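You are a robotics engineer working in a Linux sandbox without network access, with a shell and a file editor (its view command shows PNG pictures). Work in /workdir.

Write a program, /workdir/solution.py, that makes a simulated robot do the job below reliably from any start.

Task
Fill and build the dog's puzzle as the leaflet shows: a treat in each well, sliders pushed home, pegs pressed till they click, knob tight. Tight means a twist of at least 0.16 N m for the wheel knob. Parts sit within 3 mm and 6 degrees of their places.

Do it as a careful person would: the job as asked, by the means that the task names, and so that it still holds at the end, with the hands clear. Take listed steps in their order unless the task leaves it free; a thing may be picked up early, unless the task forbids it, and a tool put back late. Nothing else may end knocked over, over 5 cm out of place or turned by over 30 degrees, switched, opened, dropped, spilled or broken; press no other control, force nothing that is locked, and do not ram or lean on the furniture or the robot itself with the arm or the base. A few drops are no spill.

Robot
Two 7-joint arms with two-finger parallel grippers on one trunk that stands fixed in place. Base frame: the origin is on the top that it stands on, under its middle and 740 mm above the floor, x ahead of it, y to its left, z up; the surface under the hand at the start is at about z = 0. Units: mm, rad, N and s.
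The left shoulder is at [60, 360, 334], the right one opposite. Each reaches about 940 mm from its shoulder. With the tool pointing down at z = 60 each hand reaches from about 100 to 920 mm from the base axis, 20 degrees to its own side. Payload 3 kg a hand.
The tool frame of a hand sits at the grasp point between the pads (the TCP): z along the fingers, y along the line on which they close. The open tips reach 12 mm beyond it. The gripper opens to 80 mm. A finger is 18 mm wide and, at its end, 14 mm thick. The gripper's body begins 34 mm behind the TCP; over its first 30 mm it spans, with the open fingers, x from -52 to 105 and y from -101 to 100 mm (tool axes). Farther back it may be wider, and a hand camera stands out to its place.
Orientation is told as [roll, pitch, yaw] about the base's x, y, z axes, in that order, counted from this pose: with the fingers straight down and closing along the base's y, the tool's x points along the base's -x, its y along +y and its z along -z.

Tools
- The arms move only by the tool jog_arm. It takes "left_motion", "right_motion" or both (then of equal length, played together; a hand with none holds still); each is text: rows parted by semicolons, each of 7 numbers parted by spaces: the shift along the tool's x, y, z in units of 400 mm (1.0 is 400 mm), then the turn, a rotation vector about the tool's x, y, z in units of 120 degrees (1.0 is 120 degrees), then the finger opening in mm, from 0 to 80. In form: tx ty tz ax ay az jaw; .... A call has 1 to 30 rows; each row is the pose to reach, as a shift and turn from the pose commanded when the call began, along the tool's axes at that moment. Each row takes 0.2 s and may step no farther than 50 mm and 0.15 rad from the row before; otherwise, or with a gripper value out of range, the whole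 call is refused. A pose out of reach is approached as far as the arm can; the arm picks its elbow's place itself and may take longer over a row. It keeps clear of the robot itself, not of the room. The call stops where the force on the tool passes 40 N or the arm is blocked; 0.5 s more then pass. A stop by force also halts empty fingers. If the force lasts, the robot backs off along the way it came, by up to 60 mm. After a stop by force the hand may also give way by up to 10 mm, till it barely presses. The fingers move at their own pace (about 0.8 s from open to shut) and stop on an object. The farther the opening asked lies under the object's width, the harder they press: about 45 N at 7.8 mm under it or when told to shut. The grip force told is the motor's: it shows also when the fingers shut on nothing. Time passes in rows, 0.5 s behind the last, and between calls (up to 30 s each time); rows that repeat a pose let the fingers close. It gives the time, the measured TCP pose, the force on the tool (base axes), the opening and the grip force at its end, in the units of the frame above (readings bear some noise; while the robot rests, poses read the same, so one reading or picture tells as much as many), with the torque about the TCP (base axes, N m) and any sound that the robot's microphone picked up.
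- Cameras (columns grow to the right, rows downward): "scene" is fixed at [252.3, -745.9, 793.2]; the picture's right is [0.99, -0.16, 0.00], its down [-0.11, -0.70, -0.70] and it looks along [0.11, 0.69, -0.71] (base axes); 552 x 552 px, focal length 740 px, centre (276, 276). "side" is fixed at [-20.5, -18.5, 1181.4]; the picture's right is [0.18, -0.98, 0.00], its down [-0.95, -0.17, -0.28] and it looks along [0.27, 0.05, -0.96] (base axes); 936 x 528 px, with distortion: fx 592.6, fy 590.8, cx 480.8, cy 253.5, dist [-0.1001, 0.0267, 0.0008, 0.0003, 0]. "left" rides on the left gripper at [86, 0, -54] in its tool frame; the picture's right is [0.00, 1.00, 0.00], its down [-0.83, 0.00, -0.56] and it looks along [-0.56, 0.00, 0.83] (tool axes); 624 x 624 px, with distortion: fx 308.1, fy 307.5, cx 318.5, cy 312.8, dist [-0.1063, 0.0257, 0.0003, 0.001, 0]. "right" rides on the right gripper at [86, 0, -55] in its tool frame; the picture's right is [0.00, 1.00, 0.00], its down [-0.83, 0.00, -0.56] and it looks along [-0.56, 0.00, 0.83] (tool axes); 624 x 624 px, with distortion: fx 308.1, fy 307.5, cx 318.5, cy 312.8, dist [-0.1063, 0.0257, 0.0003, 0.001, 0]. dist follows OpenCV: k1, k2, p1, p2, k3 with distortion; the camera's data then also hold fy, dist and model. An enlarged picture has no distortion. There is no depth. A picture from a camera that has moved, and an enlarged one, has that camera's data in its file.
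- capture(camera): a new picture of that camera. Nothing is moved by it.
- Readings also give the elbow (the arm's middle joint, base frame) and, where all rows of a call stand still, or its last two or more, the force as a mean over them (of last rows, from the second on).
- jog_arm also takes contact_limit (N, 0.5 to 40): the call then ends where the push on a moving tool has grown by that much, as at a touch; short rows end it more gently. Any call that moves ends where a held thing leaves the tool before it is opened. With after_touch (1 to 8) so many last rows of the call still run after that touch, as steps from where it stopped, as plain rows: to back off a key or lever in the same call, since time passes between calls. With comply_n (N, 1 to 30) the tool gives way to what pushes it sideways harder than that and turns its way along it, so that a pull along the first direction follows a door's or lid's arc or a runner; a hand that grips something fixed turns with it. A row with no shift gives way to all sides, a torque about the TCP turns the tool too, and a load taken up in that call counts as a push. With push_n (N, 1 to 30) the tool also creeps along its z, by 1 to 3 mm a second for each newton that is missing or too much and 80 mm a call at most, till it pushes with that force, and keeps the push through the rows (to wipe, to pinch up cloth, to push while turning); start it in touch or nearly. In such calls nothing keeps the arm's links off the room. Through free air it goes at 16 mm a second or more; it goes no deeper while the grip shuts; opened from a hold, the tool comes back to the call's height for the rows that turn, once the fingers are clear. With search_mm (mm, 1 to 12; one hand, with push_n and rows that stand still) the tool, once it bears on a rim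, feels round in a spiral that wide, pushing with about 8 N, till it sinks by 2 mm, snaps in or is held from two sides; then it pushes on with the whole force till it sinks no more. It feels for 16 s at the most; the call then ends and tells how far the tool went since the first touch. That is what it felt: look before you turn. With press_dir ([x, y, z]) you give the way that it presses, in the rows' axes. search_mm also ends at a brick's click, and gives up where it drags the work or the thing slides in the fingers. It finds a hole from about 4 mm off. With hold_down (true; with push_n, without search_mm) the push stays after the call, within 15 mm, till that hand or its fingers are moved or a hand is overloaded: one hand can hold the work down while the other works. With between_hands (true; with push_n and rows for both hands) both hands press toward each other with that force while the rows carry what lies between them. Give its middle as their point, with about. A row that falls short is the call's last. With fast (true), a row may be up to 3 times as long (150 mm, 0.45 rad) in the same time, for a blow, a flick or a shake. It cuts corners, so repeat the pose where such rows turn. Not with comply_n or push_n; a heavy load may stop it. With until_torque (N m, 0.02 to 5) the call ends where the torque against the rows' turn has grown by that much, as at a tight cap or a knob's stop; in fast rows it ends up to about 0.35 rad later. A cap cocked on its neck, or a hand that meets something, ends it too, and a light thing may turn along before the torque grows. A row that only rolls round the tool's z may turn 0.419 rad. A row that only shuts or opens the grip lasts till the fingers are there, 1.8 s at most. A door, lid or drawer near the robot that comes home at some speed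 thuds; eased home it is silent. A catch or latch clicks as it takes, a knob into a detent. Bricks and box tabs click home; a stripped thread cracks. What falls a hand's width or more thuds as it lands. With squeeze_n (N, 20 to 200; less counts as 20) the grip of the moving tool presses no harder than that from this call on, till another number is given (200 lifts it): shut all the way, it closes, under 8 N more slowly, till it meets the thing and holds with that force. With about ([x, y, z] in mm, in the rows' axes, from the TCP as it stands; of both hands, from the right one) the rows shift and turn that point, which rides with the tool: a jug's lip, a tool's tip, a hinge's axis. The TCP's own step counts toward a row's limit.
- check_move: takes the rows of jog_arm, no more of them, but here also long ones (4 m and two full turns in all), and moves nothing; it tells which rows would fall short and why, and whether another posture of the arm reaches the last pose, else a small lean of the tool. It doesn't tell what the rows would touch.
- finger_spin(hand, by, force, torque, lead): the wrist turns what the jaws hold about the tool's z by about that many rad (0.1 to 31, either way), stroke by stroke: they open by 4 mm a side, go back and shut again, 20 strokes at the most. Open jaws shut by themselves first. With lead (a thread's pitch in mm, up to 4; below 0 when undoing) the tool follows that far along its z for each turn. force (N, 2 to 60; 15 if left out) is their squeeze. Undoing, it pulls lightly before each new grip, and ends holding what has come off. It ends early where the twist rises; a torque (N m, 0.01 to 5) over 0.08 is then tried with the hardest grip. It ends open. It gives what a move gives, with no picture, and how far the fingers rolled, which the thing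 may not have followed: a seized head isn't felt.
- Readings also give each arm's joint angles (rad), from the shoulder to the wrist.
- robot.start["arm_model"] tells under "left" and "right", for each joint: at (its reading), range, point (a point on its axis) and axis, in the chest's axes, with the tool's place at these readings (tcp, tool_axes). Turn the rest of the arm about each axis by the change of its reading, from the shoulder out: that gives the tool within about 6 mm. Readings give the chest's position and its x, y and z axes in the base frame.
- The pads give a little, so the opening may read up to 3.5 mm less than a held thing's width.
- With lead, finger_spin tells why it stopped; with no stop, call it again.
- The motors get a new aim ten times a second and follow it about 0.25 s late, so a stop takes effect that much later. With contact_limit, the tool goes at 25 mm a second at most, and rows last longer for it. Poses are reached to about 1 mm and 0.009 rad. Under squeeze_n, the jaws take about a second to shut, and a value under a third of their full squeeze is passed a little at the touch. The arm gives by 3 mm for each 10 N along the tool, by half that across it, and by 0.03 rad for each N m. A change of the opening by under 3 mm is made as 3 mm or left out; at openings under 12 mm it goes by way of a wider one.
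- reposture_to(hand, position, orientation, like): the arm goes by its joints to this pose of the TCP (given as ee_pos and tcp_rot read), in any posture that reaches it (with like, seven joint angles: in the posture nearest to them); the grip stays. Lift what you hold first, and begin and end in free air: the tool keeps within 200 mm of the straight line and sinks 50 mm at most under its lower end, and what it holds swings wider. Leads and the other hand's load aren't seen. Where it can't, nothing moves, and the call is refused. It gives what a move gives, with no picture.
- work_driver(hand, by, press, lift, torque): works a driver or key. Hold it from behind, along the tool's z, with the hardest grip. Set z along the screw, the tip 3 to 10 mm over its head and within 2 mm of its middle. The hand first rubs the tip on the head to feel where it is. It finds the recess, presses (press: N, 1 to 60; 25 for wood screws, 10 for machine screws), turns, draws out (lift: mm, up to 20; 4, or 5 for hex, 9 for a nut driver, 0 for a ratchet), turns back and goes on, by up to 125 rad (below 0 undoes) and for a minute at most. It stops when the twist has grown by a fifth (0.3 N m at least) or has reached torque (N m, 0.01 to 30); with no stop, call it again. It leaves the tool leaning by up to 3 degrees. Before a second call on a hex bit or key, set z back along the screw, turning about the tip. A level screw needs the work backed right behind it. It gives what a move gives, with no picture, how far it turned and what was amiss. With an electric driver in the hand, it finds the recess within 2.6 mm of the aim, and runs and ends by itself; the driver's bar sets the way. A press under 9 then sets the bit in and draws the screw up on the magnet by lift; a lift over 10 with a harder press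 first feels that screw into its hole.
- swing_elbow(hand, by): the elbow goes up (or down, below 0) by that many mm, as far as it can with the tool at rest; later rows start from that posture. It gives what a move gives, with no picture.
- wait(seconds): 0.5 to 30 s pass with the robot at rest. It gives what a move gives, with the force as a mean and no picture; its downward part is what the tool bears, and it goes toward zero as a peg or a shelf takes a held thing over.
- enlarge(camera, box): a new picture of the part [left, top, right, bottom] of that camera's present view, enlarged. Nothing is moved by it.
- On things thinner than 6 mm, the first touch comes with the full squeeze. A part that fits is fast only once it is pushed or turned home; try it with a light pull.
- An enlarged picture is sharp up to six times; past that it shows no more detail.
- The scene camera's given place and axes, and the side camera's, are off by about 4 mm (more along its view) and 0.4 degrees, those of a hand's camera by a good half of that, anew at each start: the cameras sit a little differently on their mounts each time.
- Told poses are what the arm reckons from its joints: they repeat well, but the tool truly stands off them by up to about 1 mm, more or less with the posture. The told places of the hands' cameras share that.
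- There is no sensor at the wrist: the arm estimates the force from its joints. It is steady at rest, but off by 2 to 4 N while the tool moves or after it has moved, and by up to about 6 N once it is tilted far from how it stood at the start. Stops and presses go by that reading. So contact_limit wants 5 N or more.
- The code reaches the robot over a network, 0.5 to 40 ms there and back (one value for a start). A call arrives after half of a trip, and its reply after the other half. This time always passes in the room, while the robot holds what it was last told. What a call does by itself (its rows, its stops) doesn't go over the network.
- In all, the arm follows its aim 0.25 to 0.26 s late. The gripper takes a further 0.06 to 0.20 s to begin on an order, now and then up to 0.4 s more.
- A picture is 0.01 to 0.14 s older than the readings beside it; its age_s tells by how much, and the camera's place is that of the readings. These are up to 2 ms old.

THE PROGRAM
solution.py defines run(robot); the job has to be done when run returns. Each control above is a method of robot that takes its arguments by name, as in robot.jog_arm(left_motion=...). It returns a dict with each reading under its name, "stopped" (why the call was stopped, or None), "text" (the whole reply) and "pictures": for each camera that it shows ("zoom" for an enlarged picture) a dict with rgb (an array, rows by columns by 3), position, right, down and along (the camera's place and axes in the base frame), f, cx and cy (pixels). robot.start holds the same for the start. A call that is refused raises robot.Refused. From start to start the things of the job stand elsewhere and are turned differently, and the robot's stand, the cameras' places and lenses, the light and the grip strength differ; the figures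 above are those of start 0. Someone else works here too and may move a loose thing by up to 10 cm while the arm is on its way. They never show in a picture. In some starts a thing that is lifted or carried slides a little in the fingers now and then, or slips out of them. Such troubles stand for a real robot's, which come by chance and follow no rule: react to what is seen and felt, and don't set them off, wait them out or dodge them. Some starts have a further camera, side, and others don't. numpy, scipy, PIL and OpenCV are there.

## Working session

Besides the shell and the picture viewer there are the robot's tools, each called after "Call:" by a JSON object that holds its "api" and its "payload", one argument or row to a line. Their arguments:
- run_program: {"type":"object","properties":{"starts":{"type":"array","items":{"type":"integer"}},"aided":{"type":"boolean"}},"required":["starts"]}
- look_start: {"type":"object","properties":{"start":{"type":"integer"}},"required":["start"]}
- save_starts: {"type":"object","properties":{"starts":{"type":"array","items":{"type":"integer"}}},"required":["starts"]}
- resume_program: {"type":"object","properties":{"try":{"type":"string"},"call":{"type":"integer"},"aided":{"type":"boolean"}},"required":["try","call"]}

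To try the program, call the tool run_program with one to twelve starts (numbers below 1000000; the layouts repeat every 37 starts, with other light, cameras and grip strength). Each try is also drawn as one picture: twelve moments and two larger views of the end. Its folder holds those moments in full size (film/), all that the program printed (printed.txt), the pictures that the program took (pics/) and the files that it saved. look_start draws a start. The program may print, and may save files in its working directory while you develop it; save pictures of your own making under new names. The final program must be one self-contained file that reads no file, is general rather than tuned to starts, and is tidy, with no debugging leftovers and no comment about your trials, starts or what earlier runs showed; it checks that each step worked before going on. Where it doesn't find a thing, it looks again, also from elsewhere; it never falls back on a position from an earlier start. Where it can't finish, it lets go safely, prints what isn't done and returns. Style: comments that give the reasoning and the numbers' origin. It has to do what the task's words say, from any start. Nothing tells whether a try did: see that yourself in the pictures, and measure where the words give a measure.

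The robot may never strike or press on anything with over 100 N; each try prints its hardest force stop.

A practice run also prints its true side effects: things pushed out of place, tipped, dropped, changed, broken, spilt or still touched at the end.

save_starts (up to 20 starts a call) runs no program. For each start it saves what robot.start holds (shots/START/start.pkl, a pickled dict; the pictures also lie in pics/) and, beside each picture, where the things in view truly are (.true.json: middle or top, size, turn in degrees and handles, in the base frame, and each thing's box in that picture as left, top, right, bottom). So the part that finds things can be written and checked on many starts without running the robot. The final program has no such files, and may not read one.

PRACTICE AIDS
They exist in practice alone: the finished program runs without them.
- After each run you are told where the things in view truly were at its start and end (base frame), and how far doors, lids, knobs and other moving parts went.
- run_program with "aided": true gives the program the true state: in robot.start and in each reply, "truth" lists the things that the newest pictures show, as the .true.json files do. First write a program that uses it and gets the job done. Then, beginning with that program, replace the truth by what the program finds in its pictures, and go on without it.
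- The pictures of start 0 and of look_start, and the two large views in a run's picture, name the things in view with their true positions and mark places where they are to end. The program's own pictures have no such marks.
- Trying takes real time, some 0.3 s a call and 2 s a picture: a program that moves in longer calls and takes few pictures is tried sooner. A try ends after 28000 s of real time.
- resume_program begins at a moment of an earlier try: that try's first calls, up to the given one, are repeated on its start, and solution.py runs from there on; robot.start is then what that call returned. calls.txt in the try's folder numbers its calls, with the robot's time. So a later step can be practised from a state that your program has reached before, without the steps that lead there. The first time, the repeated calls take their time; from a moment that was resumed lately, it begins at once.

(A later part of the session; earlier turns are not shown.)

View /workdir/tmp/m1.png

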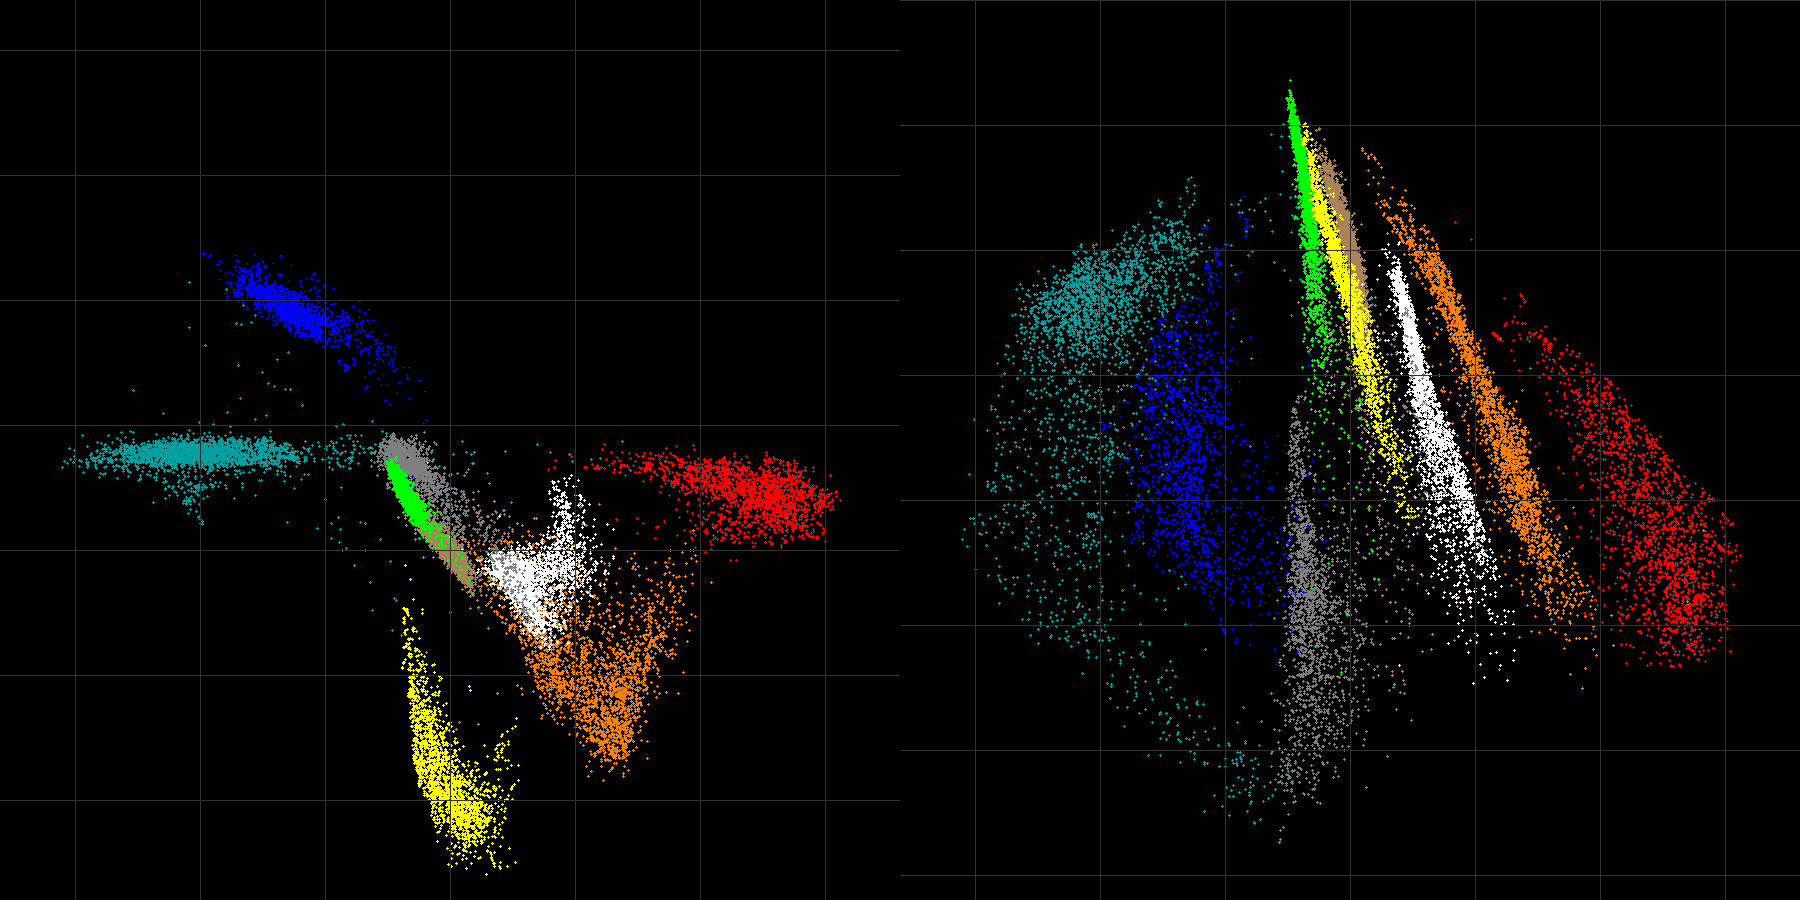

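```bash
cd /workdir && ls src tmp dev && cat src/a_head.py src/b_motion.py
```

```text
dev:
x1.py
x2.py
x3.py
x4.py
xlib.py
xsurvey.py
xutil.py

src:
a_head.py
b_motion.py
c_shapes.py
d_view.py

tmp:
a.py
l.txt
m1.png
m2.png
m3.png
m4.png
mont.py
mounts.pkl
pics.py
pk.py
pm.py
t1.py
t2.py
t3.py
t4.py
t5.py
t6.py
tk.py
truth.py
vz.py
"""Fills and builds the dog's treat puzzle in the order of its leaflet.

Units are mm, rad, N and s. Things are found with the two hand cameras only, since the fixed
cameras stand too far off for fits of a millimetre and the side camera may be missing.
"""
import math
from dataclasses import dataclass, field

import cv2
import numpy as np
from scipy import ndimage
from scipy.optimize import least_squares
from scipy.spatial.transform import Rotation

UP = np.array([0.0, 0.0, 1.0])


class Trouble(Exception):
    """A step did not go as planned; the caller looks again and tries anew."""


# ---------------------------------------------------------------------------------------------
# Small geometry
# ---------------------------------------------------------------------------------------------

FINGERS_DOWN = np.diag([-1.0, 1.0, -1.0])  # the tool's axes at roll = pitch = yaw = 0


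def turn(rotvec):
    return Rotation.from_rotvec(rotvec).as_matrix()


def rotvec_of(matrix):
    return Rotation.from_matrix(matrix).as_rotvec()


def turn_z(angle):
    c, s = math.cos(angle), math.sin(angle)
    return np.array([[c, -s, 0.0], [s, c, 0.0], [0.0, 0.0, 1.0]])


def attitude(yaw, lean=0.0):
    """Tool axes with the closing line level. A lean above 0 raises the camera's side."""
    c, s = math.cos(lean), math.sin(lean)
    return turn_z(yaw) @ np.array([[c, 0.0, s], [0.0, 1.0, 0.0], [-s, 0.0, c]]) @ FINGERS_DOWN


def yaw_and_lean(axes):
    yaw = math.atan2(-axes[0, 1], axes[1, 1])
    along = turn_z(-yaw) @ axes[:, 2]
    return yaw, math.atan2(-along[0], -along[2])


def wrap(angle, period=2 * math.pi):
    return (angle + period / 2) % period - period / 2


def unit(vector):
    return np.asarray(vector, float) / np.linalg.norm(vector)


def level(angle):
    """The level direction at this angle from the base's x."""
    return np.array([math.cos(angle), math.sin(angle), 0.0])


def heading(vector):
    return math.atan2(vector[1], vector[0])


def apart(a, b):
    """Distance as seen from above."""
    return math.hypot(a[0] - b[0], a[1] - b[1])


# ---------------------------------------------------------------------------------------------
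# The arms
# ---------------------------------------------------------------------------------------------

class Chain:
    """One arm's kinematics, from robot.start["arm_model"], for many poses at a time."""

    def __init__(self, model, chest):
        self.at = np.array(model["at"])
        self.limits = np.array(model["range"])
        self.points = np.array(model["point"]) + chest
        self.axes = np.array([unit(axis) for axis in model["axis"]])
        self.tcp = np.array(model["tcp"]) + chest
        self.tool = Rotation.from_matrix(np.array(model["tool_axes"]).T).as_matrix()
        self.shoulder = self.points[1]
        self.sense = np.sign(self.axes[0, 2])  # the two arms count their roll joints oppositely

    def forward(self, joints):
        """TCP, tool axes, and a point on and the direction of each joint's axis."""
        count = len(joints)
        spin, shift = np.tile(np.eye(3), (count, 1, 1)), np.zeros((count, 3))
        points, axes = np.zeros((count, 7, 3)), np.zeros((count, 7, 3))
        for i in range(7):
            points[:, i] = spin @ self.points[i] + shift
            axes[:, i] = spin @ self.axes[i]
            spin = spin @ turn(np.outer(joints[:, i] - self.at[i], self.axes[i]))
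            shift = points[:, i] - spin @ self.points[i]
        return spin @ self.tcp + shift, spin @ self.tool, points, axes

    def roll(self, position, yaw):
        """The yaw counted from the arm's own direction, on the turn that the wrist can reach."""
        middle = self.sense * -self.limits[6].mean()
        return wrap(yaw - heading(position - self.shoulder) - middle) + middle

    def solve(self, positions, axes):
        """Elbow-up joints for these poses, and how far they stay from the limits (rad).

        The third joint is held at 0, which keeps the elbow at its highest. A pose that is
        not reached gets a margin of -1.
        """
        positions, axes = np.reshape(positions, (-1, 3)), np.reshape(axes, (-1, 3, 3))
        wrists = positions - 207 * axes[:, :, 2]  # the wrist lies 207 mm behind the TCP
        bearing = np.arctan2(wrists[:, 1] - self.shoulder[1], wrists[:, 0] - self.shoulder[0])
        yaws = np.arctan2(-axes[:, 0, 1], axes[:, 1, 1])
        middle = self.limits[6].mean()
        joints = np.tile([0.0, 0.2, 0.0, 2.2, 0.0, 0.8, 0.0], (len(positions), 1))
        joints[:, 0] = self.sense * bearing
        joints[:, 6] = wrap(self.sense * (bearing - yaws) - middle) + middle
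        free = [0, 1, 3, 4, 5, 6]
        for _ in range(14):
            tcp, tool, points, lines = self.forward(joints)
            miss = np.hstack([(positions - tcp) / 300, rotvec_of(axes @ tool.transpose(0, 2, 1))])
            jacobian = np.concatenate([np.cross(lines, tcp[:, None] - points) / 300, lines], 2)
            jacobian = jacobian[:, free]
            normal = jacobian @ jacobian.transpose(0, 2, 1) + 1e-3 * np.eye(6)
            step = np.linalg.solve(normal, jacobian @ miss[:, :, None])[:, :, 0]
            joints[:, free] += step / np.maximum(1, np.abs(step).max(1) / 0.5)[:, None]
        margin = np.minimum(joints - self.limits[:, 0], self.limits[:, 1] - joints).min(1)
        # An elbow under 0.55 rad is close to stretched (0.47), where the arm turns sluggish.
        margin = np.minimum(margin, joints[:, 3] - 0.55)
        return joints, np.where(np.linalg.norm(miss, axis=1) < 0.004, margin, -1.0)


class Arm:
    """Moves one hand to poses in the base frame and keeps track of what it was told."""

    def __init__(self, link, name):
        self.link, self.name = link, name
        start = link.robot.start
        self.chain = Chain(start["arm_model"][name], np.array(start["chest position"]))
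        self.jaw = float(np.clip(self.gap, 0, 80))
        self.aim, self.aim_axes = self.position, self.axes
        self.unsure = False

    def read(self, key):
        return self.link.readings[f"{self.name}_{key}"]

    @property
    def position(self):
        return np.array(self.read("ee_pos"), float)

    @property
    def axes(self):
        return Rotation.from_euler("xyz", self.read("tcp_rot")).as_matrix() @ FINGERS_DOWN

    @property
    def gap(self):
        return self.read("finger_gap")

    @property
    def force(self):
        return np.array(self.read("contact_force"), float)

    def rows(self, poses):
        lines = []
        for position, axes, jaw in poses:
            shift = self.aim_axes.T @ (position - self.aim) / 400
            swing = rotvec_of(self.aim_axes.T @ axes) / math.radians(120)
            lines.append(" ".join(f"{value:.6f}" for value in (*shift, *swing, jaw)))
        return {f"{self.name}_motion": "; ".join(lines)}

    def track(self, share=1.0):
        """Rows count from the commanded pose, which isn't told: estimate it from readings."""
        self.aim = self.aim + share * (self.position - self.aim)
        self.aim_axes = turn(share * rotvec_of(self.axes @ self.aim_axes.T)) @ self.aim_axes

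    def call(self, tool, **arguments):
        """A tool that moves this hand by itself."""
        reply = self.link.call(tool, hand=self.name, **arguments)
        self.track()
        self.unsure = True
        return reply

    def play(self, poses, touching=False, **options):
        """Runs the poses as rows. The reply's "stopped" also tells of a row that fell short."""
        for first in range(0, len(poses), 30):
            part = poses[first:first + 30]
            reply = dict(self.link.call("jog_arm", **self.rows(part), **options))
            self.aim, self.aim_axes, self.jaw = part[-1]
            if "out of reach" in reply["text"]:
                reply["stopped"] = reply["stopped"] or "out of reach"
            if reply["stopped"] or "push_n" in options or "comply_n" in options:
                self.track()
                self.unsure = True
            elif not touching:
                # In free air a reading scatters by about 0.4 mm round the commanded pose.
                strayed = np.linalg.norm(self.position - self.aim) > 1.2
                self.track(1.0 if self.unsure or strayed else 0.3)
                self.unsure = False
            if reply["stopped"]:
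                break
        return reply

    def straight(self, position=None, axes=None, jaw=None, step=40.0, swing=0.14):
        """Poses along a straight line from the aim, in steps of at most step and swing."""
        position = self.aim if position is None else np.asarray(position, float)
        spin = np.zeros(3) if axes is None else rotvec_of(axes @ self.aim_axes.T)
        jaw = self.jaw if jaw is None else jaw
        shift = position - self.aim
        count = max(1, math.ceil(max(np.linalg.norm(shift) / step, np.linalg.norm(spin) / swing)))
        return [(self.aim + shift * k / count, turn(spin * k / count) @ self.aim_axes, jaw)
                for k in range(1, count + 1)]

    def go(self, position=None, axes=None, jaw=None, step=40.0, hold=0, **options):
        poses = self.straight(position, axes, jaw, step)
        return self.play(poses + poses[-1:] * hold, **options)

    def polar(self, position, axes):
        yaw, lean = yaw_and_lean(axes)
        away = position - self.chain.shoulder
        return np.array([math.hypot(away[0], away[1]), heading(away), position[2],
                         self.chain.roll(position, yaw), lean])

    def pose_at(self, polar):
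        radius, bearing, height, roll, lean = polar
        position = self.chain.shoulder + radius * level(bearing)
        position[2] = height
        return position, attitude(bearing + roll, lean)

    def route(self, position, axes, jaw, height, pace):
        """Poses through free air to a goal: up, round the shoulder at this height, and down.

        Going round the shoulder keeps the wrist within its turn and the elbow from folding
        shut, which it does nearer than about 300 mm; 340 mm leaves room for a lean.
        """
        start, goal = self.polar(self.aim, self.aim_axes), self.polar(position, axes)
        corners = [start]
        far = np.linalg.norm(position - self.aim) > 60 or abs(goal[3] - start[3]) > 0.5
        for end in (start, goal) if far else ():
            corner = end.copy()
            corner[0], corner[2] = max(end[0], 340), max(end[2], height)
            corners.append(corner)
        corners.append(goal)
        poses = []
        for a, b in zip(corners, corners[1:]):
            change = b - a
            length = math.hypot(change[0], change[1] * max(a[0], b[0]), change[2])
            angle = math.hypot(change[1] + change[3], change[4])
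            rows = max(length / 150, angle / 0.45) / pace
            if rows > 0.02:
                count = math.ceil(rows)
                poses += [(*self.pose_at(a + change * k / count), jaw) for k in range(1, count + 1)]
        return poses or [(position, axes, jaw)]

    def shortfall(self, poses):
        """What check_move has against these poses, or None."""
        text = self.link.robot.check_move(**self.rows(poses[:29] + poses[29:][-1:]))["text"]
        return text if "fall short" in text else None

    def raise_elbow(self):
        """The elbow drifts sideways over many moves; it is put back up before it gets far."""
        joints, margin = self.chain.solve(self.position, self.axes)
        if margin[0] > 0.03:
            now = np.array([self.read("joint angles")])
            elbows = [self.chain.forward(q)[2][0, 3] for q in (joints, now)]
            if np.linalg.norm(elbows[0] - elbows[1]) > 110:
                self.call("swing_elbow", by=float(elbows[0][2] - elbows[1][2]))

    def travel(self, position, axes, jaw=None, height=140.0, pace=0.7):
        """Goes to a pose through free air; pace is the share of the fastest rows."""
        position = np.asarray(position, float)
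        jaw = self.jaw if jaw is None else jaw
        reply = self.play(self.route(position, axes, jaw, height, pace), fast=True)
        if reply["stopped"]:
            raise Trouble(f"the {self.name} hand did not get there: {reply['stopped']}")


class Link:
    """The robot, with its latest readings."""

    def __init__(self, robot):
        self.robot = robot
        self.readings = dict(robot.start)

    def call(self, tool, **arguments):
        reply = getattr(self.robot, tool)(**arguments)
        self.readings.update(reply)
        return reply
```

```bash
cd /workdir && cat src/c_shapes.py src/d_view.py
```

```text
# ---------------------------------------------------------------------------------------------
# Shapes. The sizes are measured in enlarged pictures, against the table top at z = 0.
# ---------------------------------------------------------------------------------------------

ANGLES = np.arange(96) * 2 * math.pi / 96
RADIAL = np.stack([np.cos(ANGLES), np.sin(ANGLES), 0 * ANGLES], 1)


def oblong(half_x, half_y, corner):
    """A rectangle with rounded corners, as its radius at each of the ANGLES."""
    low, high = np.zeros(len(ANGLES)), np.full(len(ANGLES), half_x + half_y)
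    for _ in range(20):
        radius = (low + high) / 2
        over = np.abs(radius[:, None] * RADIAL[:, :2]) - [half_x - corner, half_y - corner]
        outside = np.linalg.norm(np.maximum(over, 0), axis=1) > corner
        low, high = np.where(outside, low, radius), np.where(outside, radius, high)
    return low


def circle(x, y, z, radius):
    """An edge on a level face, as points and tangents."""
    radial = RADIAL[::3]
    return np.array([x, y, z]) + radius * radial, np.cross(UP, radial)


def segment(start, end):
    start, end = np.array(start, float), np.array(end, float)
    shares = np.linspace(0.05, 0.95, max(3, int(np.linalg.norm(end - start) / 6)))[:, None]
    return start + shares * (end - start), np.tile(unit(end - start), (len(shares), 1))


class Shape:
    """A solid stacked from level outlines (radius, height), with marks on its upper faces.

    Its own frame has z along its axis and the origin at half its height.
    """

    def __init__(self, outlines, marks=()):
        self.radii = np.array([np.broadcast_to(radius, ANGLES.shape) for radius, _ in outlines])
        heights = np.array([height for _, height in outlines], float)
        self.height, self.radius = heights[-1], self.radii.max()
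        self.levels = heights - self.height / 2
        self.rings = self.radii[:, :, None] * RADIAL + self.levels[:, None, None] * UP
        self.hull = self.rings[:, ::4].reshape(-1, 3)
        around = np.roll(self.rings, -1, 1) - self.rings
        around /= np.linalg.norm(around, axis=2, keepdims=True)
        upward = self.rings[1:] - self.rings[:-1]
        faces = np.cross(around[:-1] + around[1:], upward)
        faces /= np.linalg.norm(faces, axis=2, keepdims=True)
        lids = np.tile(UP, (1, len(ANGLES), 1))
        stack = np.concatenate([-lids, faces, lids])
        middles = (self.rings + np.roll(self.rings, -1, 1)) / 2
        # Each edge point: place, tangent, the normals of the faces that meet there, and
        # whether it shows from any side (a crease or a mark) or only as part of the outline.
        edges = [(middles[k, ::2], around[k, ::2], stack[k, ::2], stack[k + 1, ::2], True)
                 for k in range(len(outlines))]
        for k, face in enumerate(faces):
            count = int((self.levels[k + 1] - self.levels[k]) / 1.5)
            for share in (np.arange(count) + 0.5) / max(count, 1):
                edges.append((self.rings[k] + share * upward[k], upward[k], face,
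                              np.roll(face, 1, 0), False))
        for points, tangents in marks:
            top = np.tile(UP, (len(points), 1))
            edges.append((points - self.height / 2 * UP, tangents, top, top, True))
        self.points, self.tangents, self.left, self.right = (
            np.concatenate([edge[k] for edge in edges]) for k in range(4))
        self.tangents /= np.linalg.norm(self.tangents, axis=1, keepdims=True)
        self.sharp = np.concatenate([np.full(len(edge[0]), edge[4]) for edge in edges])

    def contains(self, points):
        """Whether the points lie at least 0.4 mm deep in the solid."""
        z = points[..., 2]
        row = np.interp(z + 0.4, self.levels + 1e-6 * np.arange(len(self.levels)),
                        np.arange(len(self.levels)))
        column = np.arctan2(points[..., 1], points[..., 0]) % (2 * math.pi) / ANGLES[1]
        radius = ndimage.map_coordinates(self.radii, [row, column], order=1, mode="nearest")
        return (np.abs(z) < self.height / 2 - 0.4) & (
            np.hypot(points[..., 0], points[..., 1]) < radius - 0.4)

    def edges(self, eye):
        """The edge points that an eye (own frame) sees, their tangents, and which are outline."""
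        sight = eye - self.points
        left, right = (np.einsum("ij,ij->i", face, sight) > 0 for face in (self.left, self.right))
        chosen = np.flatnonzero((left != right) | (self.sharp & left))
        sight = sight[chosen] / np.linalg.norm(sight[chosen], axis=1, keepdims=True)
        steps = np.linspace(1.5, 1.3 * self.height, 10)[:, None, None]
        chosen = chosen[~self.contains(self.points[chosen] + steps * sight).any(0)]
        return self.points[chosen], self.tangents[chosen], (left != right)[chosen]


BOARD_TOP = 31.0
WELL_FLOOR = 8.5
POST = (0.0, 40.0)
POST_TOP = 75.0
CONE_WELLS = {"red": (-54.0, -64.0), "yellow": (0.0, -64.0), "blue": (54.0, -64.0)}
WHEEL_WELLS = [(0.0, 71.0), (-26.8, 24.5), (26.8, 24.5)]
CHANNELS = (-118.0, 118.0)  # x of the sliders' channels, which run along the board's y
SLIDER_HOME, PEG_HOLE = 62.0, -8.0  # y in a channel
WELLS = WHEEL_WELLS + [(x, SLIDER_HOME) for x in CHANNELS] + list(CONE_WELLS.values())
WINDOW = 33.7  # from the wheel's middle to its window's, along the wheel's y


def board_marks():
    marks = [circle(x, y, BOARD_TOP - 0.8, 15) for x, y in WELLS]
    for x, y in CONE_WELLS.values():
        marks += [circle(x, y, BOARD_TOP, radius) for radius in (19.3, 23.5)]
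    for x in CHANNELS:
        marks.append(circle(x, PEG_HOLE, BOARD_TOP - 0.8, 4.8))
        for side in (-1, 1):
            marks += [segment((x + side * off, -91, 37.5), (x + side * off, 4, 37.5))
                      for off in (20.6, 26)]
            marks += [segment((x + side * off, 5, 40.6), (x + side * off, 88, 40.6))
                      for off in (15.3, 26)]
    return marks


BOARD = Shape([(oblong(155, 105, 14), 0), (oblong(155, 105, 14), BOARD_TOP - 0.6),
               (oblong(154.5, 104.5, 13.5), BOARD_TOP)], board_marks())
TREAT = Shape([(10, 0), (11, 1), (11, 12.7), (9, 15)], [circle(0, 0, 15, 5)])
WHEEL = Shape([(50.6, 0), (50.6, 5.3), (14.9, 5.3), (14.9, 20.7), (14, 22)],
              [circle(0, 0, 22, 5.1), circle(0, WINDOW, 5.3, 12.2)])
COLLAR = Shape([(11, 0), (12, 1), (12, 8), (11, 9)], [circle(0, 0, 9, 5.4)])
KNOB = Shape([(10, 0), (10, 3), (16.8, 3), (16.8, 16.2), (15.4, 19)])
SLIDER = Shape([(oblong(20, 22, 5.9), 0), (oblong(20, 22, 5.9), 6), (oblong(7, 12.8, 2), 6),
                (oblong(7, 12.8, 2), 25.5), (oblong(5.8, 11.6, 1), 27)])
PEG = Shape([(3.5, 0), (5, 2.2), (5, 12), (9, 12), (9, 29), (7, 32)])
CONE = Shape([(13.5, 0), (13.5, 7), (19, 7), (19, 10), (10.9, 25), (10.9, 38), (7.8, 41)])


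# ---------------------------------------------------------------------------------------------
# Pictures, and fitting a shape's edges to them
# ---------------------------------------------------------------------------------------------

def box(xs, ys, zs):
    return np.array([[x, y, z] for x in xs for y in ys for z in zs], float)


def finger_blocks(gap):
    """Corner points of the fingers' parts in the tool frame, for an opening."""
    blocks = []
    for side in (-1, 1):
        for block in (box((-9, 9), (0.5, 14), (-9, 11.5)),
                      np.vstack([box((-9, 9), (6, 16), (-9,)), box((-11, 11), (12, 28), (-36,))])):
            blocks.append((block + [0, gap / 2, 0]) * [1, side, 1])
    return blocks


@dataclass
class Pose:
    """Where a shape's own frame lies."""
    middle: np.ndarray
    axes: np.ndarray

    def to_base(self, points):
        return self.middle + np.asarray(points, float) @ self.axes.T

    def to_own(self, points):
        return (points - self.middle) @ self.axes

    def moved(self, twist):
        return Pose(self.middle + twist[:3], turn(twist[3:]) @ self.axes)

    def seen_from(self, other):
        return Pose(other.to_own(self.middle), other.axes.T @ self.axes)

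    def carried_by(self, other):
        return Pose(other.to_base(self.middle), other.axes @ self.axes)

    @property
    def tilt(self):
        return math.acos(np.clip(self.axes[2, 2], -1, 1))

    @property
    def yaw(self):
        return heading(self.axes[:, 0])


class View:
    """A hand camera's picture, with the hand's pose and the correction of the camera's mount."""

    def __init__(self, picture, tool, gap, mount):
        self.rgb, self.tool, self.gap = picture["rgb"], tool, gap
        self.focal = np.array([picture["f"], picture.get("fy") or picture["f"]], float)
        self.centre = np.array([picture["cx"], picture["cy"]], float)
        self.dist = np.zeros(5) if picture.get("dist") is None else np.array(picture["dist"])
        told = np.array([picture[key] for key in ("right", "down", "along")], float).T
        self.told = Pose(np.array(picture["position"], float), told)
        self.seat(mount)
        # Logarithms make an edge count alike in light and shade; the 12 damps the grain in the
        # dark. Red against green counts double, as it parts the treats from the wood.
        red, green, blue = np.log(self.rgb.astype(np.float32) + 12).transpose(2, 0, 1)
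        tones = np.dstack([(red + 2 * green + blue) / 4, 2 * (red - green), blue - green])
        self.tones = cv2.GaussianBlur(tones, (0, 0), 0.8)
        self.free = self.beside_the_hand()

    def seat(self, mount):
        """Applies a correction (shift and turn, in tool axes) to the told camera pose."""
        self.camera = self.told.moved((mount.reshape(2, 3) @ self.tool.axes.T).ravel())

    def project(self, points):
        own = self.camera.to_own(np.asarray(points, float))
        x, y = np.moveaxis(own[..., :2] / np.maximum(own[..., 2:], 1), -1, 0)
        k1, k2, p1, p2, k3 = self.dist
        r2 = np.minimum(x * x + y * y, 3.0)  # the lens model holds up to the picture's corners
        gain = 1 + r2 * (k1 + r2 * (k2 + r2 * k3))
        bent = np.stack([x * gain + 2 * p1 * x * y + p2 * (r2 + 2 * x * x),
                         y * gain + p1 * (r2 + 2 * y * y) + 2 * p2 * x * y], -1)
        return self.centre + self.focal * bent

    def on_level(self, pixels, height):
        """Where the rays of these pixels meet a height."""
        bent = ((np.reshape(pixels, (-1, 1, 2)) - self.centre) / self.focal).astype(float)
        flat = cv2.undistortPoints(bent, np.eye(3), self.dist)[:, 0]
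        rays = np.hstack([flat, np.ones((len(flat), 1))]) @ self.camera.axes.T
        return self.camera.middle + rays * (
            (height - self.camera.middle[2]) / np.minimum(rays[:, 2:], -1e-3))

    def scale(self, point):
        """Pixels for a millimetre at this point."""
        return self.focal[0] / max(self.camera.to_own(point)[2], 30)

    def cover(self, mask, points, value=1):
        """Paints the outline of a convex body into a mask."""
        pixels = np.clip(self.project(points), -5000, 5000).astype(np.float32)
        cv2.fillConvexPoly(mask, np.round(cv2.convexHull(pixels) * 8).astype(np.int32), value,
                           shift=3)

    def beside_the_hand(self):
        mask = np.ones(self.rgb.shape[:2], np.uint8)
        for block in finger_blocks(self.gap):
            self.cover(mask, self.tool.to_base(block), 0)
        mask[max(0, int(self.project(self.tool.to_base([22, 40, -34]))[1])):] = 0  # the palm
        size = 2 * round(1.5 * self.scale(self.tool.middle)) + 1
        return cv2.erode(mask, np.ones((size, size), np.uint8), borderValue=1)

    def sample(self, image, pixels):
        """Image values at pixels (any array that ends in 2); 0 outside the picture."""
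        grid = np.ascontiguousarray(pixels, np.float32).reshape(-1, pixels.shape[-2], 2)
        values = cv2.remap(image, grid, None, cv2.INTER_LINEAR)
        return values.reshape(pixels.shape[:-1] + image.shape[2:])

    def shows(self, points):
        return self.sample(self.free, self.project(np.atleast_2d(points))) > 0


class Probes:
    """Lines across a shape's predicted edges in one view, with the edge strength along them."""

    COUNT = 41

    def __init__(self, view, shape, pose, reach, covers=()):
        own, tangents, outline = shape.edges(pose.to_own(view.camera.middle))
        points = pose.to_base(own)
        pixels = view.project(points)
        along = view.project(points + 0.1 * tangents @ pose.axes.T) - pixels
        along /= np.linalg.norm(along, axis=1, keepdims=True) + 1e-9
        free = view.free.copy()
        free[:4], free[-4:], free[:, :4], free[:, -4:] = 0, 0, 0, 0
        for body in covers:
            view.cover(free, body, 0)
        seen = view.sample(free, pixels) > 0
        self.view, self.share_seen = view, seen.mean()
        self.own, self.points, self.pixels = own[seen], points[seen], pixels[seen]
        self.outline = outline[seen]
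        self.normals = along[seen, ::-1] * [-1, 1]
        self.step = max(0.4, 2 * reach * view.scale(pose.middle) / (self.COUNT - 1))
        self.strength = np.zeros((0, self.COUNT))
        if seen.any():
            self.strength = self.measure(along[seen], free)

    def measure(self, along, free):
        offsets = (np.arange(self.COUNT) - self.COUNT // 2) * self.step
        lines = self.pixels[:, None] + offsets[:, None] * self.normals[:, None]
        tones = sum(self.view.sample(self.view.tones, lines + side * along[:, None])
                    for side in (-1.5, 0, 1.5)) / 3
        slope = np.linalg.norm(np.gradient(tones, axis=1), axis=2) / min(self.step, 1.5)
        slope *= self.view.sample(free, lines) > 0
        # Each clear edge becomes a peak near 1, whatever its contrast; the wood's grain and
        # the picture's noise, with slopes of about 0.01 a pixel, stay low.
        nearby = ndimage.maximum_filter1d(slope, 2 * math.ceil(3 / self.step) + 1, axis=1)
        return (slope / (nearby + 1e-6)) ** 2 * nearby ** 2 / (nearby ** 2 + 0.025 ** 2)

    def rates(self, middle, twists):
        """How many steps each edge point moves along its line for each twist."""
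        shifts = twists[:, None, :3] + np.cross(twists[:, None, 3:], self.points - middle)
        moved = self.view.project(self.points + 0.01 * shifts) - self.pixels
        return np.einsum("kij,ij->ik", moved, self.normals) / (0.01 * self.step)

    def nearest_peaks(self, width):
        """Offset (steps) and strength of the edge within this many pixels of the prediction."""
        middle, rows = self.COUNT // 2, np.arange(len(self.strength))
        closeness = np.exp(-0.5 * ((np.arange(self.COUNT) - middle) * self.step / width) ** 2)
        index = np.clip((self.strength * closeness).argmax(1), 1, self.COUNT - 2)
        for _ in range(3):
            before, at, after = (self.strength[rows, index + k] for k in (-1, 0, 1))
            index = np.clip(index + (after > at) - (before > np.maximum(at, after)), 1,
                            self.COUNT - 2)
        before, at, after = (self.strength[rows, index + k] for k in (-1, 0, 1))
        fraction = np.clip((before - after) / (2 * np.minimum(before - 2 * at + after, -1e-6)),
                           -1, 1)
        return index + fraction - middle, at * closeness[index]


def shifts(*directions):
    return [np.r_[direction, 0, 0, 0] for direction in directions]


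def swings(*directions):
    return [np.r_[0, 0, 0, direction] for direction in directions]


def vote(strength, rates, spread, random):
    """The change of pose that most edge points agree on, by narrowing random draws."""
    rows, middle = np.arange(len(strength)), strength.shape[1] // 2
    mean = np.zeros(rates.shape[1])
    for blur in (2.0, 1.4, 1.0, 0.6):
        smooth = ndimage.gaussian_filter1d(strength, blur, axis=1)
        smooth[:, [0, -1]] = smooth.mean()
        draws = random.multivariate_normal(mean, spread, 300, method="cholesky")
        draws[0] = mean
        index = np.clip(np.rint(draws @ rates.T).astype(int) + middle, 0, 2 * middle)
        scores = smooth[rows, index].mean(1) - 0.002 * (draws ** 2).sum(1)
        best = draws[np.argsort(-scores)[:25]]
        mean = best[:4].mean(0)
        spread = 0.1 * spread + (best - mean).T @ (best - mean) / len(best)
    return mean


def fit(views, shape, pose, twists, reaches=(5.0, 2.0), covers=()):
    """Moves the pose along the twists (each one likely step) till its edges meet the pictures'.

    Gives the pose and a score from 0 to 1: the share of edge points that lie on an edge.
    """
    twists, random = np.array(twists, float), np.random.default_rng(0)
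    for reach in (*reaches, None, None):
        probes = [Probes(view, shape, pose, reach or 1.5, covers) for view in views]
        rates = np.vstack([p.rates(pose.middle, twists) for p in probes if len(p.points)]
                          or [np.zeros((0, len(twists)))])
        if len(rates) < 20:
            return pose, 0.0
        if reach:
            spread = np.linalg.inv(rates.T @ rates / len(rates) / 6 ** 2 + np.eye(len(twists)))
            change = vote(np.vstack([p.strength for p in probes]), rates, spread, random)
        else:
            peaks = [p.nearest_peaks(max(1.2, 0.35 * p.view.scale(pose.middle))) for p in probes]
            offsets, weights = (np.concatenate(part) for part in zip(*peaks))
            weighted = rates.T * weights
            change = np.linalg.solve(weighted @ rates + 4 * np.eye(len(twists)), weighted @ offsets)
        pose = pose.moved(change @ twists)
    return pose, float(weights.mean())


def calibrate(views, board):
    """The error of a camera's mount, and the board's pose, from views of the board.

    Seen at several yaws of the hand, an error of the mount swings round with the hand while
    the board stays, so the two can be told apart.
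    """
    matches = []
    for view in views:
        view.seat(np.zeros(6))
        freedom = shifts(*4 * np.eye(3)) + swings(*0.015 * np.eye(3))
        pose, score = fit([view], BOARD, board, freedom, (9.0, 3.0))
        if score > 0.45:
            probes = Probes(view, BOARD, pose, 1.5)
            offsets, weights = probes.nearest_peaks(1.2)
            found = probes.pixels + (offsets * probes.step)[:, None] * probes.normals
            matches.append((view, probes.own, probes.normals, found, np.sqrt(weights)))
    if len(matches) < 3:
        raise Trouble("the board is not seen well enough to calibrate the camera")

    def placed(values):
        return board.moved(np.r_[values[6:8], 0, 0, 0, values[8]])

    def misses(values):
        parts = [values[:6] / np.repeat([2.5, 0.004], 3)]  # the size of error that is stated
        for view, own, normals, found, weights in matches:
            view.seat(values[:6])
            away = view.project(placed(values).to_base(own)) - found
            parts.append(weights * np.einsum("ij,ij->i", away, normals))
        return np.concatenate(parts)

    scale = np.r_[np.repeat([1, 0.004], 3), 1, 1, 0.004]
    values = least_squares(misses, np.zeros(9), x_scale=scale, loss="soft_l1").x
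    for view in views:
        view.seat(values[:6])
    return values[:6], placed(values)
```

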